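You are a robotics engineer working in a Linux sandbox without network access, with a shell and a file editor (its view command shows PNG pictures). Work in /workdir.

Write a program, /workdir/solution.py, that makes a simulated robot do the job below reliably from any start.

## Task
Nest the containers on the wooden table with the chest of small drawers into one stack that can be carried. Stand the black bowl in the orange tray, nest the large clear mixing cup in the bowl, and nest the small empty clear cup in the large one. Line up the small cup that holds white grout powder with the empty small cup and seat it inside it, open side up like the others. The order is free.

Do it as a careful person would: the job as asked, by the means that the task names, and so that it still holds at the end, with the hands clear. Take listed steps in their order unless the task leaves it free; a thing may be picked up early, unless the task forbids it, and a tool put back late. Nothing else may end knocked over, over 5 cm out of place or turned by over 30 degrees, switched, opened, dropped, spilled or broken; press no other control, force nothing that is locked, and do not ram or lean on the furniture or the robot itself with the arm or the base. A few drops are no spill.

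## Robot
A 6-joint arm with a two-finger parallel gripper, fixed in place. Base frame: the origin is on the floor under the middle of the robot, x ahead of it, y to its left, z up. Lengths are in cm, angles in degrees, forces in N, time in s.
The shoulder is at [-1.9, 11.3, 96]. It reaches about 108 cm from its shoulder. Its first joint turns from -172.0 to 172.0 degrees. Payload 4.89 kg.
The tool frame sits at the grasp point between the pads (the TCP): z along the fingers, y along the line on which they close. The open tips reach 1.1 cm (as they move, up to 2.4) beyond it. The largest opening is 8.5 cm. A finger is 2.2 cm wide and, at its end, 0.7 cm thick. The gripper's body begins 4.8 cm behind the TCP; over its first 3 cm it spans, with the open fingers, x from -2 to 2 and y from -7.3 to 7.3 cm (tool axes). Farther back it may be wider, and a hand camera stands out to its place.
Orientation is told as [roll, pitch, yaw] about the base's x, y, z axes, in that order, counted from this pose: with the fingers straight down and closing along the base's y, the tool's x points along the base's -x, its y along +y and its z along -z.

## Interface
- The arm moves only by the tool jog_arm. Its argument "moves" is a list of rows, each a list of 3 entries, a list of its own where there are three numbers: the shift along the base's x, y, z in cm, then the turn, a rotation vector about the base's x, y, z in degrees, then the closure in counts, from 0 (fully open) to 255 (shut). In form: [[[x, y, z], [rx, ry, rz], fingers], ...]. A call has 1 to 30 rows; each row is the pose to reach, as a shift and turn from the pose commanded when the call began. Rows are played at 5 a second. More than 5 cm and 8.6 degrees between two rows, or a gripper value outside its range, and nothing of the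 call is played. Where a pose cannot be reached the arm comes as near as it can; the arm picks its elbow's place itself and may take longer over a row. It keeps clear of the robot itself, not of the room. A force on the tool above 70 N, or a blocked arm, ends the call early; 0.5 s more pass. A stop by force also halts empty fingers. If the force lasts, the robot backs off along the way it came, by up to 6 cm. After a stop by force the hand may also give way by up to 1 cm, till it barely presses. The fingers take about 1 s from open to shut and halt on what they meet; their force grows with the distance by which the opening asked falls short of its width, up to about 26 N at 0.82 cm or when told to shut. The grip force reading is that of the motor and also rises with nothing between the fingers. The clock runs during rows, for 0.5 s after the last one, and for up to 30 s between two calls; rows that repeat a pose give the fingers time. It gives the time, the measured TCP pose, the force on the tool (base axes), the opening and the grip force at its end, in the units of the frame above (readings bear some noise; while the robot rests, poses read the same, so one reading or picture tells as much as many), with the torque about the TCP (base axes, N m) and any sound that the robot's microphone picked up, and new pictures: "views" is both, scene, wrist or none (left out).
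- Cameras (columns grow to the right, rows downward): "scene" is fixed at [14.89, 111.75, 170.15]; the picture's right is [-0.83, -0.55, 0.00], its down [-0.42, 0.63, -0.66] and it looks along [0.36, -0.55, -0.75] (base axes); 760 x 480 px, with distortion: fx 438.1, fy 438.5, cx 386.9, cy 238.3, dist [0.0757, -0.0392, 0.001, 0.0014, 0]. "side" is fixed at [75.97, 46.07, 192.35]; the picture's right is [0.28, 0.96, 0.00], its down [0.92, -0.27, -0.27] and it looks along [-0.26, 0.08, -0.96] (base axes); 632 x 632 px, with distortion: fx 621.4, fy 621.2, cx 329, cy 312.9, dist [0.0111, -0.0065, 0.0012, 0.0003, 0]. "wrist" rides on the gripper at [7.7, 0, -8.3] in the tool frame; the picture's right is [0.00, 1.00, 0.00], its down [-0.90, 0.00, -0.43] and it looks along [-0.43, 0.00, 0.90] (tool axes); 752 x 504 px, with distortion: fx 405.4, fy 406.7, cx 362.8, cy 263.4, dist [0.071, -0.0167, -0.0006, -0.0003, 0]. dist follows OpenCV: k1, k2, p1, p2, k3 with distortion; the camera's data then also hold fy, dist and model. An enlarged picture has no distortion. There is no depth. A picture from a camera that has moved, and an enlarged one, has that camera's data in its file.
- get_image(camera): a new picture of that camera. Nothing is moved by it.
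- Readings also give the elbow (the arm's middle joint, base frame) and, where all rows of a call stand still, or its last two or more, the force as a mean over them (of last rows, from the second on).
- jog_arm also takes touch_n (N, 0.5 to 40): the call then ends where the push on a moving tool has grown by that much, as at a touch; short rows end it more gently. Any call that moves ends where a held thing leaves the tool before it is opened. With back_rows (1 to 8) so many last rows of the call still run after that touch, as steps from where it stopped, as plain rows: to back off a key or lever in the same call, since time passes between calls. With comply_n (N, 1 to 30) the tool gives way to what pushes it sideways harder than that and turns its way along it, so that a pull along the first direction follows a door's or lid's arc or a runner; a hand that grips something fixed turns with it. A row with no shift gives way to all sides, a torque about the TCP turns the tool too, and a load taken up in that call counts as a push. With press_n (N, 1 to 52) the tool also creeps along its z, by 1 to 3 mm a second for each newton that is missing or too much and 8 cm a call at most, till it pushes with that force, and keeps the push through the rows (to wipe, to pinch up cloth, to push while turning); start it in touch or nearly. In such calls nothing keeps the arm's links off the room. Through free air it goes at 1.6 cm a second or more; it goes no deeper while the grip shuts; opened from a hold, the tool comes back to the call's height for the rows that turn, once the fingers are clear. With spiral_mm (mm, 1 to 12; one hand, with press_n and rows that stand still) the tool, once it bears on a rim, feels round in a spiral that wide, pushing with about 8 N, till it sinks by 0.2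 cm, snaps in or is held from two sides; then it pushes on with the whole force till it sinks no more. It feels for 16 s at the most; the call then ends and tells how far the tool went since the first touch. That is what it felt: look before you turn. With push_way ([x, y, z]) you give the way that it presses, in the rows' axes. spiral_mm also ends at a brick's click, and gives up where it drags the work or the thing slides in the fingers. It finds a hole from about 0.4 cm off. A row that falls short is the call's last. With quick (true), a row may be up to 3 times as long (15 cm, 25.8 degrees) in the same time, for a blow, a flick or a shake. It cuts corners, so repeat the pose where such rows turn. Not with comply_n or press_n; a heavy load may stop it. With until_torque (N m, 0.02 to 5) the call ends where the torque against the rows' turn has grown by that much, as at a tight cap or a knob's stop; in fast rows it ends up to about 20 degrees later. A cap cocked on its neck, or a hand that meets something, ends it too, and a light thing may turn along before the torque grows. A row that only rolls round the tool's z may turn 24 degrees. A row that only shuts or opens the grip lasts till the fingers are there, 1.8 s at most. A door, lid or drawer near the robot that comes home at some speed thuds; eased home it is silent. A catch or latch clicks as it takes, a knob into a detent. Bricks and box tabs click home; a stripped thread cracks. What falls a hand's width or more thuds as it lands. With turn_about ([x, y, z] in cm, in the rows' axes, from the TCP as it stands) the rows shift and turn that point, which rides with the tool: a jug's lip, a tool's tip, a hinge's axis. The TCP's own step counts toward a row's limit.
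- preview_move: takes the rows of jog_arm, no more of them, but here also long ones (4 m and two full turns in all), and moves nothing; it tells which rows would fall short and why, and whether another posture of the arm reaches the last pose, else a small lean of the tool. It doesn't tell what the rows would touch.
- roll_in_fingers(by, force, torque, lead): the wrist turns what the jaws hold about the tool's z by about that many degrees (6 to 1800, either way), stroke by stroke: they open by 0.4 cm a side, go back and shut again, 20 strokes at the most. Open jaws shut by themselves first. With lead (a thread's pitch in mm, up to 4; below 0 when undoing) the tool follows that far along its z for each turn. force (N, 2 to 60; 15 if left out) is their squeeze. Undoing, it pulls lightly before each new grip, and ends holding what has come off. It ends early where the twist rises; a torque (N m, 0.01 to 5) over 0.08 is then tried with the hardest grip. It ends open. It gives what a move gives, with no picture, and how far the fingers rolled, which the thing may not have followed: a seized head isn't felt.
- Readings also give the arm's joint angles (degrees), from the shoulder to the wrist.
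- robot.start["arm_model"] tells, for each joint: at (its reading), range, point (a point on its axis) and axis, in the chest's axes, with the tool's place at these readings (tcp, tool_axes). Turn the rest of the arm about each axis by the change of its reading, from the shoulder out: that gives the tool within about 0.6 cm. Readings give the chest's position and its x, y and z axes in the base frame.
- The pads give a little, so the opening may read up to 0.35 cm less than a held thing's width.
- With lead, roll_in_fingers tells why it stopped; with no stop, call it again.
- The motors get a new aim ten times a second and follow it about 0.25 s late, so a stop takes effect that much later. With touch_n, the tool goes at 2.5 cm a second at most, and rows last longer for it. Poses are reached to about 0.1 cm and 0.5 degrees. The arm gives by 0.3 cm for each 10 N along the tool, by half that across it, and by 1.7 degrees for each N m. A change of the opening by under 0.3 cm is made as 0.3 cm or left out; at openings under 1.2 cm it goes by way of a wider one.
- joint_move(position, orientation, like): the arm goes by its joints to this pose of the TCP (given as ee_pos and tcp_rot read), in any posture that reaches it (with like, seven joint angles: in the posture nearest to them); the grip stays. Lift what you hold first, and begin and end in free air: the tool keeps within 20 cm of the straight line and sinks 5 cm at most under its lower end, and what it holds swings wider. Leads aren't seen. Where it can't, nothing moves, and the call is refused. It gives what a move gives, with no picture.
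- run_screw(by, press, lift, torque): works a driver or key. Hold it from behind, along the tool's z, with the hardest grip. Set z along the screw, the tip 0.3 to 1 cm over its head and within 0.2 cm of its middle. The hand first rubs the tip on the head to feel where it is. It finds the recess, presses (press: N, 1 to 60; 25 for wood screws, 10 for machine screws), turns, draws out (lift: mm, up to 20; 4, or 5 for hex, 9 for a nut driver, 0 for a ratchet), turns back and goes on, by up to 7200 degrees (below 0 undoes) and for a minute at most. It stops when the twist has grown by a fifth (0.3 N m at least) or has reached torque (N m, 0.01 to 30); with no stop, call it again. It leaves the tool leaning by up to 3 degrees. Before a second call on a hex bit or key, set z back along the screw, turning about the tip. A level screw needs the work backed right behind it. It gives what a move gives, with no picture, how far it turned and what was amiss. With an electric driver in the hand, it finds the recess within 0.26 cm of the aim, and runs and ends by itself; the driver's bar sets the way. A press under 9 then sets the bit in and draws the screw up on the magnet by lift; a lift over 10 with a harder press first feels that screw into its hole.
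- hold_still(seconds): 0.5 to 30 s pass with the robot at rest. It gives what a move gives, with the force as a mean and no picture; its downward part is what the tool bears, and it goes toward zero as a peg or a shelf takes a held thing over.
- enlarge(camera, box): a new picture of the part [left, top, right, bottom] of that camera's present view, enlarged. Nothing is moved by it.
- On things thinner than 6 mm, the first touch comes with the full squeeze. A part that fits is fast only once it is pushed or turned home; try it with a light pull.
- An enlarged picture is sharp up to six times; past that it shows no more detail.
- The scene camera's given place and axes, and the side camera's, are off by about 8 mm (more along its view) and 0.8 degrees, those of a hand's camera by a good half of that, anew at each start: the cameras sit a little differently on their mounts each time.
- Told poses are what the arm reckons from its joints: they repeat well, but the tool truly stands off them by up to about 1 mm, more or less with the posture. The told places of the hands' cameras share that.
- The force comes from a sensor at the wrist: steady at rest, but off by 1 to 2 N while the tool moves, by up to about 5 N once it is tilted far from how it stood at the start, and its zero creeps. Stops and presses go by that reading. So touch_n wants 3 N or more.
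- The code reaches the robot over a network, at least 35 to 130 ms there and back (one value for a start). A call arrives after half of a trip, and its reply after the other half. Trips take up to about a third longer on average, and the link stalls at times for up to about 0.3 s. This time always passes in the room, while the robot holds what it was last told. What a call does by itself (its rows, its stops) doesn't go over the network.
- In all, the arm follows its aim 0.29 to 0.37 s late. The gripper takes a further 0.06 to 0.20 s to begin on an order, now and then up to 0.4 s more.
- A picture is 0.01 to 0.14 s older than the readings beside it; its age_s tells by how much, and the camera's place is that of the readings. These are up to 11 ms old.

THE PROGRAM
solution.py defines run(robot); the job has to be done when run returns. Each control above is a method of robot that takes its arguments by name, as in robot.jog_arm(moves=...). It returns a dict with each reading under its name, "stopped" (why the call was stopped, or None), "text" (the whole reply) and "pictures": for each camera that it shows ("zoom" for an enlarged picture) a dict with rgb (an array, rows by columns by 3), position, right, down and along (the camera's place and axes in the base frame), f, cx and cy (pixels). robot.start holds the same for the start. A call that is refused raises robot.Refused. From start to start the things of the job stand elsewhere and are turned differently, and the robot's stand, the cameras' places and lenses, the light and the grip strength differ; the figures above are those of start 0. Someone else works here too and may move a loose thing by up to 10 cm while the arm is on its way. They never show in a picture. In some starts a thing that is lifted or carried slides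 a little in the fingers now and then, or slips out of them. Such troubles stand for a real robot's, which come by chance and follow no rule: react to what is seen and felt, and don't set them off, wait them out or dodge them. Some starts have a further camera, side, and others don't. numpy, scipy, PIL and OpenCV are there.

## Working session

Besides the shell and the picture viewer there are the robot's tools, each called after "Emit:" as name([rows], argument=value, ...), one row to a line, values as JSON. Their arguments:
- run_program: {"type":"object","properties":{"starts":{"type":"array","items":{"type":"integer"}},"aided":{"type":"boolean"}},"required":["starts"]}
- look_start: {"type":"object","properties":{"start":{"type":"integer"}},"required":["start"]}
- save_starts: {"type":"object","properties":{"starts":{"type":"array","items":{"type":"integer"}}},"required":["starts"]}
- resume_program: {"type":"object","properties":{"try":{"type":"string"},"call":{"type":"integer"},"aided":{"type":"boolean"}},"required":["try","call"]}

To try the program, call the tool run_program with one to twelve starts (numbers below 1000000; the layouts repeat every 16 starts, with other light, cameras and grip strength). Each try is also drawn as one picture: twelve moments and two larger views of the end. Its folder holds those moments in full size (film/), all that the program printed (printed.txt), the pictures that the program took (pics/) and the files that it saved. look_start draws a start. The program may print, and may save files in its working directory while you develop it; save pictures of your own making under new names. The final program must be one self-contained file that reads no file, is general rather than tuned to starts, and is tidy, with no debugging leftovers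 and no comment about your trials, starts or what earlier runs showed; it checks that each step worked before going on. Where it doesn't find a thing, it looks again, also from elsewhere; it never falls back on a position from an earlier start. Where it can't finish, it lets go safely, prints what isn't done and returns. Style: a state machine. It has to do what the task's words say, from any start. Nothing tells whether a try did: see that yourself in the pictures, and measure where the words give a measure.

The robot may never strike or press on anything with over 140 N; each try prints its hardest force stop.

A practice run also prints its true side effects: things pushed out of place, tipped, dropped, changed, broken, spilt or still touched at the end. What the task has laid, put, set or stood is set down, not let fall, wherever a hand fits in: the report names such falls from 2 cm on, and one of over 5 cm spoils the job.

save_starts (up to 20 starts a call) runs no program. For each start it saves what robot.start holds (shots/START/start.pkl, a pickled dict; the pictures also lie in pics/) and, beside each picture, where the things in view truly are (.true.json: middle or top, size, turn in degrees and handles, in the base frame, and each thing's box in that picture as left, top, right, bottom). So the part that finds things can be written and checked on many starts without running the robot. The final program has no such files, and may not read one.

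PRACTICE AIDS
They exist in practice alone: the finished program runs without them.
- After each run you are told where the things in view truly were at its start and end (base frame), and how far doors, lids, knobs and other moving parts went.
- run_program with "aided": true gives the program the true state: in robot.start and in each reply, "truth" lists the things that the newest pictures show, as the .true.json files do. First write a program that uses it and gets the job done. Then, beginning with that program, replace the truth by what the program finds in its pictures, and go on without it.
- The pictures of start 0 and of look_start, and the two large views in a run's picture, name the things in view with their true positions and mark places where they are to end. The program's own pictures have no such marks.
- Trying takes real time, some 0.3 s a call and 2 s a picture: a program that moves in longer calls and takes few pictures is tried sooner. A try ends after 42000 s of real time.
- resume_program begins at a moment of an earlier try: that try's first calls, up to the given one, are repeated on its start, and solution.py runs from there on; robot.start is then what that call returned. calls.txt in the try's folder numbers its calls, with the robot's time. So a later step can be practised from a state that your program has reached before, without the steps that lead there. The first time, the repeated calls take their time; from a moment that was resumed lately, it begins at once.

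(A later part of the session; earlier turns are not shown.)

```bash
cd /workdir && cat src/c_arm.py
```

```text
# ---------------------------------------------------------------------- the arm

def hand_axes(heading, tilt, lean=0.0, spin=0.0):
    """Fingers down and tilted along the heading, the camera on their outer side."""
    turn = Rotation.from_euler("ZXY", [heading, -lean, -tilt], degrees=True)
    return (turn * Rotation.from_euler("z", spin, degrees=True)).as_matrix() @ np.diag([1, -1, -1])


@dataclass(frozen=True)
class Pose:
    """The tool's place, and its axes as columns."""
    place: np.ndarray
    axes: np.ndarray

    def shifted(self, by):
        return Pose(self.place + by, self.axes)

    def to_base(self, seen):
        return replace(seen, foot=self.place + self.axes @ seen.foot, axis=self.axes @ seen.axis)

    def to_tool(self, seen):
        return replace(seen, foot=(seen.foot - self.place) @ self.axes, axis=seen.axis @ self.axes)

    def way_to(self, other):
        """The shift and the rotation vector that lead to another pose."""
        turn = Rotation.from_matrix(other.axes @ self.axes.T)
        return other.place - self.place, turn.as_rotvec(degrees=True)

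    def towards(self, other, share, pivot=np.zeros(3)):
        """The pose part of the way to another; the pivot (tool frame) goes in a straight line."""
        turn = Rotation.from_rotvec(share * self.way_to(other)[1], degrees=True)
        axes = turn.as_matrix() @ self.axes
        start, end = (pose.place + pose.axes @ pivot for pose in (self, other))
        return Pose(start + share * (end - start) - axes @ pivot, axes)

    @property
    def heading(self):
        return np.degrees(np.arctan2(self.axes[0, 1], -self.axes[1, 1]))

    @property
    def along_pads(self):
        """The steepest way up that stays in the plane of the pads."""
        closing = self.axes[:, 1]
        return unit(UP - closing[2] * closing)

    @property
    def reachable(self):
        x, _, z = self.axes.T
        wrist = self.place - WRIST_TO_TCP * z
        out = level(azimuth(wrist) - np.degrees(np.arcsin(WRIST_ASIDE / apart(wrist, ARM_BASE))))
        fifth = unit(np.cross(z, np.cross(UP, out)))
        end = wrist - WRIST_STEP * fifth - ARM_BASE
        last_joint = 180 - np.degrees(np.arctan2(x @ np.cross(fifth, z), x @ fifth))
        return np.hypot(end @ out, end[2]) < MAX_STRETCH and last_joint < MAX_LAST_JOINT


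def viewing_pose(point, distance, least_tilt):
    """The steepest reachable pose from which the hand camera looks at a point."""
    for tilt in range(least_tilt, 76, 3):
        axes = hand_axes(azimuth(point) + 3, tilt)
        pose = Pose(point - axes @ (CAMERA_IN_TOOL + distance * CAMERA_AIM), axes)
        if pose.reachable:
            return pose
    raise Trouble("the place to look at is out of reach")


class Arm:
    """Straight moves, the fingers and the hand camera."""

    def __init__(self, robot):
        self.robot = robot
        self.reply = robot.start
        self.closure = 0
        self.mount = np.zeros(6)

    @property
    def pose(self):
        turn = Rotation.from_euler("xyz", self.reply["tcp_rot"], degrees=True)
        return Pose(np.array(self.reply["ee_pos"]), turn.as_matrix() @ np.diag([-1, 1, -1]))

    @property
    def opening(self):
        return self.reply["grip_width"]

    def play(self, poses, **options):
        rows = [[part.tolist() for part in self.pose.way_to(pose)] + [self.closure] for pose in poses]
        try:
            self.reply = self.robot.jog_arm(moves=rows, views="none", **options)
        except self.robot.Refused as refusal:
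            raise Trouble(f"a move was refused ({refusal})")

    def move(self, goal, stride=4.0, pivot=np.zeros(3)):
        """Go straight to a pose, easing in and out, at most a stride for each row."""
        start = self.pose
        shift, turn = start.way_to(goal)
        count = int(1.5 * max(np.linalg.norm(shift) / stride, np.linalg.norm(turn) / 8)) + 1
        if count > MAX_ROWS:
            self.move(start.towards(goal, 0.5, pivot), stride, pivot)
            self.move(goal, stride, pivot)
            return
        times = np.minimum(np.arange(1, count + 3) / count, 1)
        self.play([start.towards(goal, time * time * (3 - 2 * time), pivot) for time in times])
        if self.reply["stopped"]:
            raise Trouble(f"a move was stopped ({self.reply['stopped']})")
        shift, turn = self.pose.way_to(goal)
        if np.linalg.norm(shift) > 0.8 or np.linalg.norm(turn) > 3:
            raise Trouble("the arm fell short of a pose")

    def shift(self, by, stride):
        self.move(self.pose.shifted(by), stride)

    def feel(self, by, stride):
        """Shift slowly; tells whether something stopped the hand on the way."""
        count = min(int(np.linalg.norm(by) / stride) + 1, MAX_ROWS)
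        self.play([self.pose.shifted(by * (row + 1) / count) for row in range(count)], touch_n=TOUCH_FORCE)
        return bool(self.reply["stopped"])

    def set_opening(self, opening):
        self.closure = round(255 * (1 - opening / FULL_OPENING))
        self.play([self.pose] * 4)

    def picture(self, camera="wrist"):
        return self.robot.get_image(camera=camera)["pictures"][camera]

    def view(self):
        return View(self.picture(), self.mount)


# ---------------------------------------------------------------------- grips

@dataclass(frozen=True)
class Obstacle:
    """An upright cylinder on the table."""
    top: np.ndarray
    radius: float

    def clearance(self, points):
        return np.maximum(apart(points, self.top) - self.radius, points[:, 2] - self.top[2]).min()


@dataclass(frozen=True)
class Boundary:
    """A plane, of which the hand must keep to the side that its normal points to."""
    point: np.ndarray
    normal: np.ndarray

    def clearance(self, points):
        return ((points - self.point) @ self.normal).min()


def hand_room(poses, opening, obstacles):
    """The least distance that fingers, body, wrist and camera keep in these poses."""
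    pad = opening / 2
    corners = [(1.1, pad + 0.7, 2.2), (1.5, pad + 2.2, -1.0), (2.0, pad + 3.5, -3.0),
               (2.0, pad + 4.5, -4.8), (4.0, 4.0, -9.0), (4.0, 4.0, -16.0), (5.0, 5.0, -24.0)]
    points = [(a * x, b * y, z) for x, y, z in corners for a in (-1, 1) for b in (-1, 0, 1)]
    points = np.array(points + [CAMERA_IN_TOOL + [2, side, 1] for side in (-4, 0, 4)])
    points = np.vstack([pose.place + points @ pose.axes.T for pose in poses])
    return min(obstacle.clearance(points) for obstacle in obstacles)


def grip_pose(kind, foot, side, swing, tilt, spin=0):
    """The pose that pinches the wall on the left (1) or right (-1), or spans the rim (0)."""
    heading = azimuth(foot) + swing
    axes = hand_axes(heading, tilt, side * np.degrees(np.arctan(kind.taper)), spin)
    above, below = 0.45 * kind.grip_depth, 0.55 * kind.grip_depth
    radius = kind.rim - kind.wall - above * kind.taper
    middle = foot + side * radius * level(heading + 90) + (kind.height - above) * UP
    tips = TIPS_SHUT if side else TIPS_WIDE
    return Pose(middle + axes[:, 2] * (below / np.cos(np.radians(tilt)) - tips), axes)


@dataclass(frozen=True)
class Grip:
    """How a container is held, and how the hand is swung to take it and to place it."""
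    side: int
    tilt: float
    swing: float
    final_swing: float


def choose_grip(kind, foot, stops, highest, obstacles):
    """The steepest grip that reaches the stops on its way and keeps clear of the rest."""
    swings = (3, -3, 15, 30)

    def reaches(foot, side, swing, tilt):
        return all(grip_pose(kind, at_height(foot, z), side, swing, tilt).reachable for z in (foot[2], highest))

    options = []
    for side, swing, tilt in product((0,) if kind is POWDER else (1, -1), swings, range(30, 52, 2)):
        finals = [final for final in swings if all(reaches(stop, side, final, tilt) for stop in stops)]
        if finals and reaches(foot, side, swing, tilt):
            room = hand_room([grip_pose(kind, foot, side, swing, tilt)], kind.openings[0], obstacles)
            cost = tilt + 0.1 * abs(swing) + 6 * (side < 0) + 20 * max(1.5 - room, 0)
            options.append((cost, Grip(side, tilt, swing, finals[0])))
    if not options:
        raise Trouble(f"no grip on the {kind.name} is within reach")
    return min(options, key=lambda option: option[0])[1]


@dataclass(frozen=True)
class Righting:
    """The hand's poses for standing up a fallen cup, which turns about the pivot (tool frame)."""
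    hover: Pose
    mouth: Pose
    pinch: Pose
    lifted: Pose
    upright: Pose
    pivot: np.ndarray


def choose_righting(kind, seen, home, obstacles):
    """The easiest way to pinch a lying cup at its mouth, turn it upright and bring it home."""
    tipped, middle = tipping(seen.axis).as_matrix(), kind.middle(seen)
    lift = (np.hypot(kind.rim, kind.height / 2) + 2.5 - kind.base) * UP
    foot_aloft = middle + lift - kind.height / 2 * UP
    options = []
    for side, around, tilt, spin in product((1, -1), range(0, 360, 10), (35, 42, 50), (0, 180)):
        standing = grip_pose(kind, seen.foot, side, around, tilt, spin)
        pinch = Pose(seen.foot + tipped @ (standing.place - seen.foot), tipped @ standing.axes)
        mouth = pinch.shifted(-(kind.grip_depth + 2) / np.cos(np.radians(tilt)) * pinch.axes[:, 2])
        way_in = [mouth.shifted(10 * UP), mouth, pinch, pinch.shifted(lift)]
        if pinch.axes[2, 2] > -0.3 or not all(pose.reachable for pose in way_in):
            continue
        pivot = (middle - pinch.place) @ pinch.axes
        for swing in (-50, -20, 15, 50):
            upright = grip_pose(kind, foot_aloft, side, swing, tilt, spin)
            way = [way_in[-1].towards(upright, share, pivot) for share in np.linspace(0, 1, 16)]
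            way += [upright.shifted(home - foot_aloft + rise * UP) for rise in (0, 14)]
            room = hand_room(way_in + way, kind.openings[0], obstacles)
            if room > 0 and all(pose.reachable for pose in way):
                cost = tilt + 0.1 * np.linalg.norm(pinch.way_to(upright)[1]) + 20 * max(2 - room, 0)
                options.append((cost, Righting(*way_in, upright, pivot)))
    if not options:
        raise Trouble(f"no grip on the fallen {kind.name} is within reach")
    return min(options, key=lambda option: option[0])[1]
```

```bash
cd /workdir && cat src/d_job.py && cat src/z_dev.py && cat build.sh ev.sh
```

```text
# ---------------------------------------------------------------------- the job

class State(Enum):
    CALIBRATE = auto()
    SURVEY = auto()
    CHECK_STACK = auto()
    LOCATE = auto()
    GRASP = auto()
    CARRY = auto()
    ALIGN = auto()
    LOWER = auto()
    RELEASE = auto()
    GRASP_FALLEN = auto()
    STAND_UP = auto()
    RECOVER = auto()
    RETREAT = auto()
    END = auto()


class Job:
    """The state machine: each state is a method that returns the next state."""

    def __init__(self, robot):
        self.arm = Arm(robot)
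        self.cameras = [name for name in ("side", "scene") if name in robot.start["pictures"]]
        self.table = USUAL_TABLE_HEIGHT
        self.drawers = None  # boundary in front of their handles
        self.tray = None
        self.stack = []  # sightings of the nested containers, from the bowl up
        self.released = 0  # how many containers may be in the stack
        self.standing = {}  # sightings of the containers on the table
        self.homes = {}  # where each container was first seen
        self.fallen = None  # sighting of the next container, if it lies on its side
        self.righting = None
        self.grip = None
        self.held = None  # sighting of the held container, in the tool's frame
        self.rest = None  # a free place on the table for the held container
        self.misses = 0
        self.searches = 0
        self.troubles = 0

    def run(self):
        state = State.CALIBRATE
        while state is not State.END:
            try:
                state = getattr(self, state.name.lower())()
            except Trouble as trouble:
                print(f"{state.name.lower()}: {trouble}")
                self.troubles += 1
                if state is State.RETREAT or self.troubles > MAX_TROUBLES + 2:
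                    break
                state = State.RECOVER
        self.report()

    def report(self):
        hosts = ["orange tray"] + [kind.name for kind in ORDER]
        for kind, host in list(zip(ORDER, hosts))[len(self.stack):]:
            print(f"Not done: the {kind.name} is not in the {host}.")
        if len(self.stack) == len(ORDER):
            print("Done: all containers are nested in one stack.")

    # What is known.

    @property
    def kind(self):
        """The container whose turn it is."""
        return ORDER[len(self.stack)]

    @property
    def host(self):
        """The sighting of the thing that takes the next container."""
        return self.stack[-1] if self.stack else self.tray

    @property
    def seat(self):
        """Where the next container's foot belongs."""
        seat = self.host.foot + self.kind.seat * UP
        if self.kind is EMPTY and self.grip:
            # The outer finger needs room between this cup and the large one.
            seat = seat + 0.65 * level(azimuth(seat) + self.grip.final_swing - 70 * self.grip.side)
        return seat

    @property
    def pile(self):
        """The stack as an obstacle."""
        tops = [seen.foot[2] + kind.height for kind, seen in zip(ORDER, self.stack)]
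        top = max(tops, default=self.table + TRAY_HEIGHT)
        return Obstacle(at_height(self.host.foot, top), np.linalg.norm(TRAY_SIZE) / 2)

    @property
    def obstacles(self):
        """The stack, and the containers that wait for their turn."""
        return [self.pile] + [Obstacle(seen.foot + kind.height * UP, kind.rim)
                              for kind, seen in self.standing.items() if kind is not self.kind]

    def from_tray(self, angle):
        """The azimuth that lies by this angle from the tray toward the robot's front."""
        tray = azimuth(self.tray.foot)
        return tray - np.copysign(1, tray) * angle

    # Looking.

    def look_at(self, foot, oblique=False):
        point = at_height(foot, self.table + 9) - 1.5 * level(azimuth(foot))
        self.arm.closure = 0
        self.arm.move(viewing_pose(point, 28, 59) if oblique else viewing_pose(point, 24, 32))
        return self.arm.view()

    def tray_from_afar(self):
        """The tray as the fixed cameras show it, to within a few centimetres."""
        return best_of([patch for name in self.cameras
                        for patch in orange_patches(View(self.arm.picture(name)), self.table)])

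    def sweep(self, stations):
        """Pictures from stations given by their angle from the tray, radius, height and tilt."""
        pictures = []
        self.arm.closure = 0
        for angle, radius, height, tilt in stations:
            angle = self.from_tray(angle)
            self.arm.move(Pose(polar(radius, angle, self.table + height), hand_axes(angle + 3, tilt)))
            pictures.append(self.arm.picture())
        return pictures

    def find_containers(self, views, near):
        for kind in ORDER[len(self.stack):]:
            seen = find_standing(views, kind, near, 55)
            if seen:
                self.standing[kind] = seen
                self.homes.setdefault(kind, seen.foot)

    def measure_tray(self):
        guess = self.tray
        for oblique in (False, True):
            view = self.look_at(guess.foot, oblique)
            patch = best_of(orange_patches(view, self.table)) or guess
            seen = fit_tray([view], patch, 0.4)
            if seen.support > 2 * CLEARLY_SEEN:
                return seen
            guess = self.tray_from_afar() or patch
        raise Trouble("the tray is not to be seen")

    def measure_held(self):
        """Measure how the container sits in the fingers; returns the picture for more."""
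        self.require_hold()
        kind, view, hand = self.kind, self.arm.view(), self.arm.pose
        guess = hand.to_base(self.held)
        seen = fit_held(view, kind, guess, hand, 0.12, 1.2)
        slides = (0.0,) if seen.support > CLEARLY_SEEN else np.arange(0.0, kind.grip_depth, 0.8)
        slid = best_of([fit_held(view, kind, replace(guess, foot=guess.foot - slide * UP), hand, 0.5, 5.0)
                        for slide in slides])
        if slid.support > seen.support + 0.04:
            seen = slid
        if seen.support < PARTLY_SEEN:
            raise Trouble(f"the {kind.name} is not to be seen in the fingers")
        self.held = hand.to_tool(seen)
        if self.held_depth < kind.grip_depth / 2 or seen.tilt > 10:
            raise Trouble(f"the {kind.name} has slid in the fingers")
        return view

    def require_host(self, view):
        """See that the stack still stands where it was measured."""
        if not self.stack:
            seen, known = fit_tray([view], self.tray, 0.3), self.tray
        else:
            known = self.stack[0]
            seen = fit_upright([view], BOWL, known.foot, 0.3)
        if seen.support < BARELY_SEEN or apart(seen.foot, known.foot) > 0.8:
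            raise Trouble("the stack has moved")

    # Holding.

    @property
    def holding(self):
        return self.held is not None and self.arm.opening > self.kind.openings[1] + 0.15

    def require_hold(self):
        if not self.holding:
            raise Trouble(f"the {self.kind.name} is not in the fingers")

    @property
    def held_foot(self):
        return self.arm.pose.to_base(self.held).foot

    @property
    def held_depth(self):
        """How far the fingertips reach below the held container's rim."""
        tips = np.array([0, 0, TIPS_WIDE if self.kind is POWDER else TIPS_SHUT])
        return self.kind.height - (tips - self.held.foot) @ self.held.axis

    def take_hold(self, seen, rest):
        self.arm.set_opening(self.kind.openings[1])
        self.held, self.rest = self.arm.pose.to_tool(seen), rest
        self.require_hold()

    def bring_to(self, foot, swing=None):
        """Move the held container's foot to a place, standing it upright on the way."""
        pose = self.arm.pose
        axes = tipping(pose.to_base(self.held).axis).inv().as_matrix() @ pose.axes
        if swing is not None:
            turn = azimuth(foot) + swing - Pose(foot, axes).heading
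            axes = Rotation.from_euler("z", turn, degrees=True).as_matrix() @ axes
        self.arm.move(Pose(foot - axes @ self.held.foot, axes), stride=2.5)
        self.require_hold()

    def height_for(self, start, end):
        """The height of the held container's foot that clears all between two places."""
        way = np.linspace(start, end, 30)
        tops = [obstacle.top[2] + HEADROOM for obstacle in self.obstacles
                if apart(way, obstacle.top).min() < obstacle.radius + self.kind.rim + 1]
        return max(tops + [self.table + CARRY_HEIGHT])

    def staging_place(self, start):
        """A free place in the lane, short of the stack; or the start, if that is near enough."""
        goal, outward = self.host.foot, self.drawers.normal
        along = np.cross(UP, outward)
        distance = self.pile.radius + self.kind.rim + 10
        place = goal + np.copysign(distance, (start - goal) @ along) * along
        place = place + (LANE - self.drawers.clearance(place)) * outward
        crowded = any(apart(place, other.top) < other.radius + self.kind.rim + 4 for other in self.obstacles)
        return at_height(start if crowded or apart(start, goal) < distance else place, self.table)

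    def set_down(self):
        """Bring the held container to its free place, and lower it until it is felt to land."""
        foot = self.held_foot
        if apart(foot, self.rest) > 2:
            self.arm.shift(max(self.height_for(foot, self.rest) + 1 - foot[2], 0) * UP, stride=1.5)
            self.arm.shift(at_height(self.rest - foot, 0), stride=2.5)
        self.arm.feel((self.table - 1.5 - self.held_foot[2]) * UP, stride=0.3)

    def let_go(self):
        self.arm.set_opening(self.kind.openings[2])
        self.held = None
        self.withdraw()

    def withdraw(self):
        """Draw the fingers out along the wall until they are over the rims around them."""
        pose, depth = self.arm.pose, self.kind.grip_depth + 3
        if self.fallen:
            self.arm.shift(-1.4 * depth * pose.axes[:, 2], stride=1.0)
        else:
            self.arm.shift(depth * pose.along_pads, stride=1.0)
        if self.righting:
            self.arm.shift(8 * UP, stride=2.5)
        self.grip = self.righting = None

    # The states.

    def calibrate(self):
        """Turn the hand toward the table, and learn the camera's mount and the table's place."""
        arm = self.arm
        angle = azimuth(arm.pose.place)
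        arm.move(Pose(polar(60, angle, 125), arm.pose.axes))
        arm.move(Pose(polar(60, angle, 125), hand_axes(angle + 90, 0)))
        self.tray = self.tray_from_afar()
        if not self.tray:
            aside = angle - np.copysign(30, angle - 30)
            arm.move(Pose(polar(60, aside, 125), hand_axes(aside + 90, 0)))
            raise Trouble("the fixed cameras do not show the tray")
        facing = self.from_tray(20)
        angle = (angle + facing) / 2
        arm.move(Pose(polar(62, angle, 124), hand_axes(angle + 90, 0)))
        pictures = []
        for radius, angle, tilt, spin in ((66, facing, 25, 120), (68, facing + 10, 28, 60)):
            arm.move(Pose(polar(radius, angle, 122), hand_axes(angle, tilt, spin=spin)))
            pictures.append(arm.picture())
        row = self.sweep([(0, 60, 34, 55), (20, 56, 34, 58), (42, 60, 34, 55), (24, 72, 30, 38)])
        arm.mount, points = calibrate_mount(pictures + row)
        self.table = table_height(points, self.tray.foot)
        self.tray = replace(self.tray, foot=at_height(self.tray.foot, self.table))
        front, outward = chest_front(points, self.tray.foot)
        self.find_containers([View(picture, arm.mount) for picture in row], polar(80, facing, self.table))
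        self.tray = self.measure_tray()
        self.drawers = Boundary(front + HANDLE_DEPTH * outward, outward)
        return State.LOCATE

    def survey(self):
        """Look for the missing container along the table, from other places each time."""
        radius, tilt, angles = SURVEYS[self.searches]
        pictures = self.sweep([(angle, radius, 32, tilt) for angle in angles])
        views = [View(picture, self.arm.mount) for picture in pictures]
        middle = polar(80, self.from_tray(np.mean(angles)), self.table)
        self.find_containers(views, middle)
        if self.kind in self.standing:
            return State.LOCATE
        if self.kind in (MIXING, EMPTY) and self.kind in self.homes:
            self.fallen = find_lying(views, self.kind, middle, 45, self.obstacles)
            if self.fallen:
                return State.GRASP_FALLEN
        print(f"survey: the {self.kind.name} is not to be seen on the table")
        self.searches += 1
        return State.CHECK_STACK if self.searches < len(SURVEYS) else State.RETREAT

    def check_stack(self):
        """See from two sides which containers sit properly in the tray and in each other."""
        self.stack = []
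        if self.released:
            views = [self.look_at(self.tray.foot, oblique) for oblique in (True, False)]
            bowl = find_nested(views, BOWL, self.tray.foot + BOWL.seat * UP, 14)
            if bowl:
                tray = fit_tray(views[:1], replace(self.tray, foot=at_height(bowl.foot, self.table)), 0.8)
                if tray.support > PARTLY_SEEN and apart(tray.foot, bowl.foot) < BOWL.play:
                    self.tray, self.stack = tray, [bowl]
            while 0 < len(self.stack) < self.released:
                seen = find_nested(views, self.kind, self.seat, self.kind.play)
                if self.kind is EMPTY and self.released == len(ORDER):
                    # The cup of powder hides the cup in which it sits.
                    top = find_nested(views, POWDER, self.seat + POWDER.seat * UP, EMPTY.play)
                    seen = replace(top, foot=top.foot - POWDER.seat * UP) if top else seen
                if not seen:
                    break
                self.stack.append(seen)
        for kind in ORDER[:len(self.stack)]:
            self.standing.pop(kind, None)
        if not self.stack:
            self.tray = self.measure_tray()
        return State.RETREAT if len(self.stack) == len(ORDER) else State.LOCATE

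    def locate(self):
        """Measure the next container from close by, following it if it has been moved."""
        known = self.standing.pop(self.kind, None)
        seen = known and find_standing([self.look_at(known.foot)], self.kind, known.foot, 16)
        if not seen:
            return State.SURVEY
        self.standing[self.kind] = seen
        return State.GRASP if apart(seen.foot, known.foot) < 4 else State.LOCATE

    def grasp(self):
        """Bring the fingers down over the rim, looking again on the way, and shut them."""
        kind, arm = self.kind, self.arm
        seen = self.standing[kind]
        grip = choose_grip(kind, seen.foot, (self.staging_place(seen.foot), self.seat),
                           self.pile.top[2] + HEADROOM + 1, self.obstacles + [self.drawers])

        def look_again():
            now = fit_upright([arm.view()], kind, seen.foot, 0.25)
            if now.support < PARTLY_SEEN or apart(now.foot, seen.foot) > 0.5:
                raise Trouble(f"the {kind.name} has moved")
            return now

        arm.set_opening(kind.openings[0])
        pose = grip_pose(kind, seen.foot, grip.side, grip.swing, grip.tilt)
        arm.move(pose.shifted((kind.grip_depth + 2.5) * pose.along_pads))
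        seen = look_again()
        self.grip = grip
        pose = grip_pose(kind, seen.foot, grip.side, grip.swing, grip.tilt)
        if arm.feel(pose.place - arm.pose.place, stride=0.5):
            raise Trouble("the fingers met something on their way down")
        arm.move(pose)
        seen = look_again()
        self.take_hold(seen, seen.foot)
        self.misses = self.searches = 0
        return State.CARRY

    def carry(self):
        """Carry the container low over the table, and raise it only near the stack."""
        start, stage = self.held_foot, self.staging_place(self.held_foot)
        low, high = self.height_for(start, stage), self.height_for(stage, self.seat)
        self.arm.shift((low - start[2]) * UP, stride=1.5)
        self.measure_held()
        self.bring_to(at_height(stage, low), self.grip.final_swing)
        self.rest = stage
        self.measure_held()
        self.bring_to(at_height(stage, high))
        self.measure_held()
        return State.ALIGN

    def align(self):
        """Hold the container upright right over its seat."""
        over = at_height(self.seat, self.pile.top[2] + HEADROOM)
        self.bring_to(over, self.grip.final_swing)
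        self.require_host(self.measure_held())
        for _ in range(2):
            self.bring_to(over)
        return State.LOWER

    def lower(self):
        """Lower the container to its seat, and see that nothing else has stopped it."""
        kind, landed = self.kind, False
        # The finger would wedge between the two clear cups, so there it stops just short.
        lowest = min(self.held_depth - FINGER_ROOM, kind.gap - 0.2) if kind is EMPTY else -1.8
        for height, stride in ((max(lowest, 0) + 1.2, 0.2 if kind is POWDER else 0.4), (lowest, 0.15)):
            landed = landed or self.arm.feel((self.seat[2] + height - self.held_foot[2]) * UP, stride)
        self.require_hold()
        if (landed or kind is EMPTY) and self.held_foot[2] - self.seat[2] < kind.gap:
            return State.RELEASE
        self.misses += 1
        self.arm.shift((self.pile.top[2] + HEADROOM - self.held_foot[2]) * UP, stride=1.0)
        if self.misses > 3:
            raise Trouble(f"the {kind.name} does not reach its seat")
        self.measure_held()
        return State.ALIGN

    def release(self):
        self.released = len(self.stack) + 1
        self.let_go()
        return State.CHECK_STACK

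    def grasp_fallen(self):
        """Measure the cup that lies on its side, and pinch its wall at the mouth."""
        kind, arm = self.kind, self.arm
        place = at_height(kind.middle(self.fallen), self.table)
        views = [self.look_at(place, oblique) for oblique in (True, False)]
        seen = find_lying(views, kind, place, 12, self.obstacles)
        if not seen:
            raise Trouble(f"the fallen {kind.name} is no longer where it was")
        bounds = [self.drawers, Boundary(place, UP)]
        plan = choose_righting(kind, seen, self.homes[kind], self.obstacles + bounds)
        arm.set_opening(kind.openings[0])
        arm.move(plan.hover)
        self.righting = plan
        blocked = arm.feel(plan.mouth.place - arm.pose.place, stride=0.5)
        now = fit_lying([arm.view()], kind, at_height(kind.middle(seen), self.table), seen.yaw)
        if now.support < PARTLY_SEEN or apart(kind.middle(now), kind.middle(seen)) > 0.8:
            raise Trouble(f"the fallen {kind.name} has moved")
        if blocked or arm.feel(plan.pinch.place - arm.pose.place, stride=0.5):
            raise Trouble("the hand met something on its way to the fallen cup")
        arm.move(plan.pinch)
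        self.take_hold(seen, at_height(kind.middle(seen), self.table))
        return State.STAND_UP

    def stand_up(self):
        """Lift the fallen cup, turn it upright and stand it where it was first seen."""
        self.arm.move(self.righting.lifted, stride=1.5)
        self.require_hold()
        self.arm.move(self.righting.upright, pivot=self.righting.pivot)
        self.fallen, self.rest = None, self.homes[self.kind]
        self.require_hold()
        self.set_down()
        self.standing[self.kind] = Sighting(self.rest, UP, 0.0)
        self.let_go()
        return State.LOCATE

    def recover(self):
        """Set down what is held, free the hand, and begin the step again or give up."""
        if self.holding:
            self.set_down()
        if self.held:
            self.standing[self.kind] = Sighting(at_height(self.held_foot, self.table), UP, 0.0)
            self.released = len(self.stack) + 1
            self.let_go()
        elif self.grip or self.righting:
            self.withdraw()
        self.fallen = None
        if self.troubles > MAX_TROUBLES:
            return State.RETREAT
        return State.CHECK_STACK if self.drawers else State.CALIBRATE

    def retreat(self):
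        """Take the hand up and back from the table."""
        angle = azimuth(self.arm.pose.place)
        self.arm.move(Pose(polar(62, angle, self.table + 34), self.arm.pose.axes))
        return State.END


def run(robot):
    Job(robot).run()


# ===== development shim (not part of the final program)
import pickle as _pk, time as _tm
_NAME={BOWL:'grout bowl',MIXING:'mixing cup',EMPTY:'empty paint cup',POWDER:'cup of grout powder'}
_LOG=[]; _T={}; _CUR=['start']
def _f(v): return '['+' '.join('%.2f'%x for x in v)+']'
def _note(name,k,r):
    tr=r.get('truth') or []
    for t in (tr['things'] if isinstance(tr,dict) else tr):
        n=t['name']
        if n in _NAME.values() or 'tray' in n:
            if n in _T and np.linalg.norm(np.array(_T[n]['centre'])-t['centre'])>1 and not (_JOB and _JOB[0].held is not None and _NAME[_JOB[0].kind]==n):
                print('   !! moved',n,_T[n]['centre'],'->',t['centre'],'tilt',t['tilt'],'call',len(_LOG)+1)
            _T[n]=t
    j=_JOB[0]; r['_job']=dict(n=len(j.stack),held=j.held and (j.held.foot,j.held.axis),table=j.table)
    _LOG.append((_CUR[0],name,{a:b for a,b in k.items() if a!='moves'},r))
    if name=='jog_arm' and (r['stopped'] or 'out of reach' in r['text']): print('   call',len(_LOG),'stop:',r['stopped'],r['text'][-150:].replace('\n',' ') if not r['stopped'] else '',_f(r['contact_force']))
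class _Spy:
    def __init__(s,robot): s._r=robot; s.start=robot.start; s.Refused=robot.Refused
    def __getattr__(s,name):
        def call(**k):
            r=getattr(s._r,name)(**k); _note(name,k,r); return r
        return call
def _cmp(kind,s):
    out='%s sup %.2f foot %s tilt %.1f'%(kind.name if kind else 'tray',s.support,_f(s.foot),s.tilt)
    t=_T.get(_NAME[kind] if kind else 'empty hardware tray')
    if t: out+=' | err %s true tilt %s'%(_f(s.foot+(kind.height if kind else 2.5)/2*s.axis-t['centre']),t['tilt'])
    return out
_JOB=[]
def _wrap(name,after):
    f=getattr(Job,name)
    def g(self,*a,**k):
        if name.upper() in State.__members__:
            _CUR[0]=name; print('%s  (call %d, t=%.0f)'%(name.upper(),len(_LOG),self.arm.reply['time']))
        try: r=f(self,*a,**k)
        except Trouble:
            if name=='measure_held' and self.held: after(self,None)
            raise
        if after: after(self,r)
        return r
    setattr(Job,name,g)
def _st(j,r):
    for k,s in j.standing.items(): print('   ',_cmp(k,s))
def _sk(j,r):
    print('   ',_cmp(None,j.tray))
    for k,s in zip(ORDER,j.stack): print('   ',_cmp(k,s))
_AFTER={'calibrate':lambda j,r:(print('    mount',_f(j.arm.mount),'table %.2f'%j.table,'drawers',_f(j.drawers.normal),'%.1f'%j.drawers.clearance(j.tray.foot)),_st(j,r),print('   ',_cmp(None,j.tray))),'survey':lambda j,r:(_st(j,r),j.fallen and print('    fallen',_cmp(j.kind,j.fallen),'yaw %.0f'%j.fallen.yaw)),
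 'grasp_fallen':lambda j,r:print('    pinched',_cmp(j.kind,j.arm.pose.to_base(j.held)),'w',j.arm.opening,'z',_f(j.arm.pose.axes[:,2]),'x',_f(j.arm.pose.axes[:,0])),'check_stack':_sk,
 'locate':lambda j,r:j.kind in j.standing and print('   ',_cmp(j.kind,j.standing[j.kind])),
 'grasp':lambda j,r:print('   ',j.grip,'width',j.arm.opening,'force',j.arm.reply['gripper_force']),
 'lower':lambda j,r:print('    ->',r.name,'foot-seat',_f(j.held_foot-j.seat),_cmp(j.kind,j.arm.pose.to_base(j.held)))}
for _s in State:
    if _s is not State.END: _wrap(_s.name.lower(),_AFTER.get(_s.name.lower()))
_wrap('measure_held',lambda j,r:print('    held',_cmp(j.kind,j.arm.pose.to_base(j.held)),'in tool',_f(j.held.foot),'w',j.arm.opening,'depth %.2f'%j.held_depth))
_ft=fit_tray; _fc=fit_upright
def _hip(self,view,f=Job.require_host):
    global fit_tray,fit_upright
    got=[]
    fit_tray=lambda *a,**k:(got.append((None,_ft(*a,**k))),got[-1][1])[1]
    fit_upright=lambda *a,**k:(got.append((a[1],_fc(*a,**k))),got[-1][1])[1]
    try: f(self,view)
    finally:
        fit_tray,fit_upright=_ft,_fc
        for k,s in got: print('    host',_cmp(k,s))
Job.require_host=_hip
_fl=fit_lying
def _look(name):
    f=getattr(Job,name)
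    def g(self):
        global fit_upright,fit_lying
        def fu(*a,**k):
            s=_fc(*a,**k); print('    again',_cmp(a[1],s),'shift %.2f'%apart(s.foot,a[2])); return s
        def fl(*a,**k):
            s=_fl(*a,**k)
            if len(a[0])==1 or s.support>.33: print('    lying',len(a[0]),_cmp(a[1],s),'yaw %.0f'%s.yaw)
            return s
        fit_upright,fit_lying=fu,fl
        try: return f(self)
        finally: fit_upright,fit_lying=_fc,_fl
    setattr(Job,name,g)
_look('grasp'); _look('grasp_fallen')
def run(robot):
    j=Job(_Spy(robot)); _JOB[:]=[j]
    import sys,io
    real=sys.stdout; sys.stdout=buf=io.StringIO()
    try: j.run()
    finally:
        sys.stdout=real; open('log.txt','w').write(buf.getvalue())
        print(buf.getvalue().splitlines()[-1])
        for e in _LOG:
            for p in e[3].get('pictures',{}).values():
                p['png']=cv2.imencode('.png',p.pop('rgb'))[1]
        _pk.dump(dict(log=_LOG,mount=j.arm.mount,table=j.table),open('out.pkl','wb'))
#!/bin/bash
cd /workdir
cat src/[a-d]_*.py > final.py
if [ "$1" = dev ]; then cat final.py src/z_dev.py > solution.py; else cp final.py solution.py; fi
python3 -c "import ast;ast.parse(open('solution.py').read())" && wc -l solution.py
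#!/bin/bash
# events of runs: ./ev.sh 008
for d in runs/$1_start*; do echo "== $d  $(tail -1 $d/log.txt)"; grep -E "^[a-z_]+:|!!|left the tool|-> ALIGN|stop: None|Error" $d/log.txt | grep -v "^carry: a move was stopped (stopped in row.*left" | sed 's/the commanded pose.*//' | cut -c1-150 | head -${2:-8}; done
```

Emit:
run_program(starts=[1,5,10,11,3,4], aided=true)

```text
start 1: the program ran to its end; ended at 300 s after 159 calls; force stops 0; side effects: none; picture: runs/016_start1/film.png
truly, at the start (base frame, cm): grout bowl middle [47.7, 74.8, 91.8], turned -64.0 degrees; empty hardware tray middle [37.7, 92.2, 89.2], turned -42.0 degrees; mixing cup middle [65.2, 59.8, 93.0], turned -75.0 degrees; empty paint cup middle [72.3, 49.7, 92.0], turned -45.0 degrees; cup of grout powder middle [80.1, 43.0, 92.0], turned -45.0 degrees
truly, at the end (base frame, cm): grout bowl middle [37.6, 92.2, 92.2], turned -51.0 degrees; empty hardware tray middle [37.6, 92.2, 89.2], turned -42.0 degrees; mixing cup middle [37.4, 92.2, 93.8], turned -41.0 degrees; empty paint cup middle [37.9, 92.7, 93.2], turned 91.0 degrees; cup of grout powder middle [37.9, 92.7, 97.5], turned -4.0 degrees
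truly, parts that move: old hardware drawer slides from 0 (shut) to 160 (open) mm: 0 at the start, 0 to 0 on the way, 0 at the end; tees drawer slides from 0 (shut) to 160 (open) mm: 0 at the start, 0 to 0 on the way, 0 at the end; yellow nuts drawer slides from 0 (shut) to 160 (open) mm: 0 at the start, 0 to 0 on the way, 0 at the end; braces drawer slides from 0 (shut) to 160 (open) mm: 0 at the start, 0 to 0 on the way, 0 at the end; red nuts drawer slides from 0 (shut) to 160 (open) mm: 0 at the start, 0 to 0 on the way, 0 at the end; dowels drawer slides from 0 (shut) to 160 (open) mm: 0 at the start, 0 to 0 on the way, 0 at the end; crimp rings drawer slides from 0 (shut) to 160 (open) mm: 0 at the start, 0 to 0 on the way, 0 at the end; brass hinges drawer slides from 0 (shut) to 160 (open) mm: 0 at the start, 0 to 0 on the way, 0 at the end
Done: all containers are nested in one stack.

start 5: the program ran to its end; ended at 955 s after 454 calls; force stops 0; side effects: empty cup tipped; picture: runs/016_start5/film.png
truly, at the start (base frame, cm): grout bowl middle [58.2, 69.0, 91.8], turned -150.0 degrees; empty hardware tray middle [42.0, 79.3, 89.2], turned -128.0 degrees; mixing cup middle [75.9, 55.6, 93.0], turned -147.0 degrees; empty paint cup middle [80.9, 43.2, 92.0], turned 151.0 degrees; cup of grout powder middle [87.1, 35.9, 92.0], turned -45.0 degrees
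truly, at the end (base frame, cm): grout bowl middle [42.0, 79.3, 92.2], turned -163.0 degrees; empty hardware tray middle [42.1, 79.3, 89.2], turned -127.0 degrees; mixing cup middle [41.9, 79.5, 93.8], turned -117.0 degrees; empty paint cup middle [61.7, 82.2, 91.3], turned -147.0 degrees; cup of grout powder middle [87.1, 35.9, 92.0], turned -45.0 degrees
truly, parts that move: old hardware drawer slides from 0 (shut) to 160 (open) mm: 0 at the start, 0 to 0 on the way, 0 at the end; yellow nuts drawer slides from 0 (shut) to 160 (open) mm: 0 at the start, 0 to 0 on the way, 0 at the end; tees drawer slides from 0 (shut) to 160 (open) mm: 0 at the start, 0 to 0 on the way, 0 at the end; elbows drawer slides from 0 (shut) to 160 (open) mm: 0 at the start, 0 to 0 on the way, 0 at the end; braces drawer slides from 0 (shut) to 160 (open) mm: 0 at the start, 0 to 0 on the way, 0 at the end; red nuts drawer slides from 0 (shut) to 160 (open) mm: 0 at the start, 0 to 0 on the way, 0 at the end; brass hinges drawer slides from 0 (shut) to 160 (open) mm: 0 at the start, 0 to 0 on the way, 0 at the end; dowels drawer slides from 0 (shut) to 160 (open) mm: 0 at the start, 0 to 0 on the way, 0 at the end
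Not done: the cup of powder is not in the small empty cup.

start 10: the program ran to its end; ended at 257 s after 139 calls; force stops 0; side effects: none; picture: runs/016_start10/film.png
truly, at the start (base frame, cm): grout bowl middle [52.4, 64.4, 91.8], turned 93.0 degrees; empty hardware tray middle [34.0, 81.8, 89.2], turned -114.0 degrees; mixing cup middle [60.3, 47.6, 93.0], turned -45.0 degrees; empty paint cup middle [70.8, 41.7, 92.0], turned -23.0 degrees; cup of grout powder middle [76.5, 32.4, 92.0], turned -45.0 degrees
truly, at the end (base frame, cm): grout bowl middle [33.9, 81.9, 92.2], turned 112.0 degrees; empty hardware tray middle [34.1, 81.8, 89.2], turned -114.0 degrees; mixing cup middle [33.9, 82.1, 93.8], turned -11.0 degrees; empty paint cup middle [34.5, 82.1, 93.2], turned 18.0 degrees; cup of grout powder middle [34.5, 82.1, 97.5], turned 0.0 degrees
truly, parts that move: old hardware drawer slides from 0 (shut) to 160 (open) mm: 0 at the start, 0 to 0 on the way, 0 at the end; yellow nuts drawer slides from 0 (shut) to 160 (open) mm: 0 at the start, 0 to 0 on the way, 0 at the end; elbows drawer slides from 0 (shut) to 160 (open) mm: 0 at the start, 0 to 0 on the way, 0 at the end; tees drawer slides from 0 (shut) to 160 (open) mm: 0 at the start, 0 to 0 on the way, 0 at the end; red nuts drawer slides from 0 (shut) to 160 (open) mm: 0 at the start, 0 to 0 on the way, 0 at the end; nickel hinges drawer slides from 0 (shut) to 160 (open) mm: 0 at the start, 0 to 0 on the way, 0 at the end; braces drawer slides from 0 (shut) to 160 (open) mm: 0 at the start, 0 to 0 on the way, 0 at the end; catches drawer slides from 0 (shut) to 160 (open) mm: 0 at the start, 0 to 0 on the way, 0 at the end
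Done: all containers are nested in one stack.

start 11: the program ran to its end; ended at 919 s after 450 calls; force stops 0; side effects: empty cup tipped; picture: runs/016_start11/film.png
truly, at the start (base frame, cm): grout bowl middle [49.0, 66.0, 91.8], turned -45.0 degrees; empty hardware tray middle [38.8, 82.5, 89.2], turned 161.0 degrees; mixing cup middle [60.3, 54.7, 93.0], turned -45.0 degrees; empty paint cup middle [72.9, 51.0, 92.0], turned 70.0 degrees; cup of grout powder middle [76.6, 39.4, 92.0], turned -45.0 degrees
truly, at the end (base frame, cm): grout bowl middle [38.8, 82.5, 92.2], turned -32.0 degrees; empty hardware tray middle [38.8, 82.5, 89.2], turned 161.0 degrees; mixing cup middle [38.7, 82.5, 93.8], turned -23.0 degrees; empty paint cup middle [55.4, 68.3, 91.3], turned 64.0 degrees; cup of grout powder middle [76.6, 39.4, 92.0], turned -45.0 degrees
truly, parts that move: old hardware drawer slides from 0 (shut) to 160 (open) mm: 0 at the start, 0 to 0 on the way, 0 at the end; yellow nuts drawer slides from 0 (shut) to 160 (open) mm: 0 at the start, 0 to 0 on the way, 0 at the end; tees drawer slides from 0 (shut) to 160 (open) mm: 0 at the start, 0 to 0 on the way, 0 at the end; catches drawer slides from 0 (shut) to 160 (open) mm: 0 at the start, 0 to 0 on the way, 0 at the end; elbows drawer slides from 0 (shut) to 160 (open) mm: 0 at the start, 0 to 0 on the way, 0 at the end; nickel hinges drawer slides from 0 (shut) to 160 (open) mm: 0 at the start, 0 to 0 on the way, 0 at the end; braces drawer slides from 0 (shut) to 160 (open) mm: 0 at the start, 0 to 0 on the way, 0 at the end; red nuts drawer slides from 0 (shut) to 160 (open) mm: 0 at the start, 0 to 0 on the way, 0 at the end
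Not done: the cup of powder is not in the small empty cup.

start 3: the program ran to its end; ended at 946 s after 427 calls; force stops 0; side effects: cup tipped; picture: runs/016_start3/film.png
truly, at the start (base frame, cm): grout bowl middle [49.0, 66.0, 91.8], turned -45.0 degrees; empty hardware tray middle [32.2, 84.8, 89.2], turned -110.0 degrees; mixing cup middle [61.9, 57.3, 93.0], turned 123.0 degrees; empty paint cup middle [65.6, 44.3, 92.0], turned -118.0 degrees; cup of grout powder middle [76.6, 39.4, 92.0], turned -45.0 degrees
truly, at the end (base frame, cm): grout bowl middle [32.1, 84.7, 92.2], turned -27.0 degrees; empty hardware tray middle [32.2, 84.8, 89.2], turned -110.0 degrees; mixing cup middle [51.5, 82.5, 92.5], turned -175.0 degrees; empty paint cup middle [65.6, 44.3, 92.0], turned -118.0 degrees; cup of grout powder middle [76.6, 39.4, 92.0], turned -45.0 degrees
truly, parts that move: yellow nuts drawer slides from 0 (shut) to 160 (open) mm: 0 at the start, 0 to 0 on the way, 0 at the end; old hardware drawer slides from 0 (shut) to 160 (open) mm: 0 at the start, 0 to 0 on the way, 0 at the end; tees drawer slides from 0 (shut) to 160 (open) mm: 0 at the start, 0 to 0 on the way, 0 at the end; elbows drawer slides from 0 (shut) to 160 (open) mm: 0 at the start, 0 to 0 on the way, 0 at the end; catches drawer slides from 0 (shut) to 160 (open) mm: 0 at the start, 0 to 0 on the way, 0 at the end; nickel hinges drawer slides from 0 (shut) to 160 (open) mm: 0 at the start, 0 to 0 on the way, 0 at the end; braces drawer slides from 0 (shut) to 160 (open) mm: 0 at the start, 0 to 0 on the way, 0 at the end; red nuts drawer slides from 0 (shut) to 160 (open) mm: 0 at the start, 0 to 0 on the way, 0 at the end
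Not done: the cup of powder is not in the small empty cup.

start 4: the program ran to its end; ended at 252 s after 128 calls; force stops 0; side effects: none; picture: runs/016_start4/film.png
truly, at the start (base frame, cm): grout bowl middle [63.1, 66.8, 91.8], turned -18.0 degrees; empty hardware tray middle [42.2, 83.0, 89.2], turned -130.0 degrees; mixing cup middle [70.9, 51.2, 93.0], turned -45.0 degrees; empty paint cup middle [84.6, 47.9, 92.0], turned 81.0 degrees; cup of grout powder middle [87.1, 35.9, 92.0], turned -45.0 degrees
truly, at the end (base frame, cm): grout bowl middle [42.2, 83.0, 92.2], turned 2.0 degrees; empty hardware tray middle [42.2, 83.0, 89.2], turned -130.0 degrees; mixing cup middle [42.3, 83.3, 93.8], turned -13.0 degrees; empty paint cup middle [43.0, 83.4, 93.2], turned 122.0 degrees; cup of grout powder middle [42.9, 83.4, 97.5], turned -3.0 degrees
truly, parts that move: old hardware drawer slides from 0 (shut) to 160 (open) mm: 0 at the start, 0 to 0 on the way, 0 at the end; yellow nuts drawer slides from 0 (shut) to 160 (open) mm: 0 at the start, 0 to 0 on the way, 0 at the end; tees drawer slides from 0 (shut) to 160 (open) mm: 0 at the start, 0 to 0 on the way, 0 at the end; elbows drawer slides from 0 (shut) to 160 (open) mm: 0 at the start, 0 to 0 on the way, 0 at the end; braces drawer slides from 0 (shut) to 160 (open) mm: 0 at the start, 0 to 0 on the way, 0 at the end; dowels drawer slides from 0 (shut) to 160 (open) mm: 0 at the start, 0 to 0 on the way, 0 at the end; red nuts drawer slides from 0 (shut) to 160 (open) mm: 0 at the start, 0 to 0 on the way, 0 at the end; crimp rings drawer slides from 0 (shut) to 160 (open) mm: 0 at the start, 0 to 0 on the way, 0 at the end
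Done: all containers are nested in one stack.
```

```bash
cd /workdir && ./ev.sh 016 14
```

```text
== runs/016_start1  Done: all containers are nested in one stack.
   !! moved mixing cup [65.2, 59.8, 93.0] -> [69.1, 64.5, 93.0] tilt 0 call 50
grasp: the large cup has moved
   call 96 stop: stopped in row 16: the held thing left the tool; 
== runs/016_start10  Done: all containers are nested in one stack.
   !! moved mixing cup [60.3, 47.6, 93.0] -> [56.9, 54.9, 93.0] tilt 0 call 50
grasp: the large cup has moved
== runs/016_start11  Not done: the cup of powder is not in the small empty cup.
   call 85 stop: stopped in row 14: the held thing left the tool; 
   !! moved empty paint cup [57.8, 67.0, 92.9] -> [55.4, 68.3, 91.3] tilt 85 call 87
grasp_fallen: no grip on the fallen small empty cup is within reach
grasp_fallen: no grip on the fallen small empty cup is within reach
grasp_fallen: no grip on the fallen small empty cup is within reach
grasp_fallen: no grip on the fallen small empty cup is within reach
grasp_fallen: no grip on the fallen small empty cup is within reach
grasp_fallen: no grip on the fallen small empty cup is within reach
grasp_fallen: no grip on the fallen small empty cup is within reach
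grasp_fallen: no grip on the fallen small empty cup is within reach
grasp_fallen: no grip on the fallen small empty cup is within reach
grasp_fallen: no grip on the fallen small empty cup is within reach
grasp_fallen: no grip on the fallen small empty cup is within reach
grasp_fallen: no grip on the fallen small empty cup is within reach
== runs/016_start3  Not done: the cup of powder is not in the small empty cup.
   call 62 stop: stopped in row 7: the held thing left the tool; 
align: a move was stopped (stopped in row 7: the held thing left the tool; 
grasp_fallen: no grip on the fallen large cup is within reach
grasp_fallen: no grip on the fallen large cup is within reach
grasp_fallen: no grip on the fallen large cup is within reach
grasp_fallen: no grip on the fallen large cup is within reach
grasp_fallen: no grip on the fallen large cup is within reach
grasp_fallen: no grip on the fallen large cup is within reach
grasp_fallen: no grip on the fallen large cup is within reach
grasp_fallen: no grip on the fallen large cup is within reach
grasp_fallen: no grip on the fallen large cup is within reach
grasp_fallen: no grip on the fallen large cup is within reach
grasp_fallen: no grip on the fallen large cup is within reach
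grasp_fallen: no grip on the fallen large cup is within reach
== runs/016_start4  Done: all containers are nested in one stack.
== runs/016_start5  Not done: the cup of powder is not in the small empty cup.
   call 89 stop: stopped in row 7: the held thing left the tool; 
align: a move was stopped (stopped in row 7: the held thing left the tool; 
grasp_fallen: no grip on the fallen small empty cup is within reach
grasp_fallen: no grip on the fallen small empty cup is within reach
grasp_fallen: no grip on the fallen small empty cup is within reach
grasp_fallen: no grip on the fallen small empty cup is within reach
grasp_fallen: no grip on the fallen small empty cup is within reach
grasp_fallen: no grip on the fallen small empty cup is within reach
grasp_fallen: no grip on the fallen small empty cup is within reach
grasp_fallen: no grip on the fallen small empty cup is within reach
grasp_fallen: no grip on the fallen small empty cup is within reach
grasp_fallen: no grip on the fallen small empty cup is within reach
grasp_fallen: no grip on the fallen small empty cup is within reach
grasp_fallen: no grip on the fallen small empty cup is within reach
```

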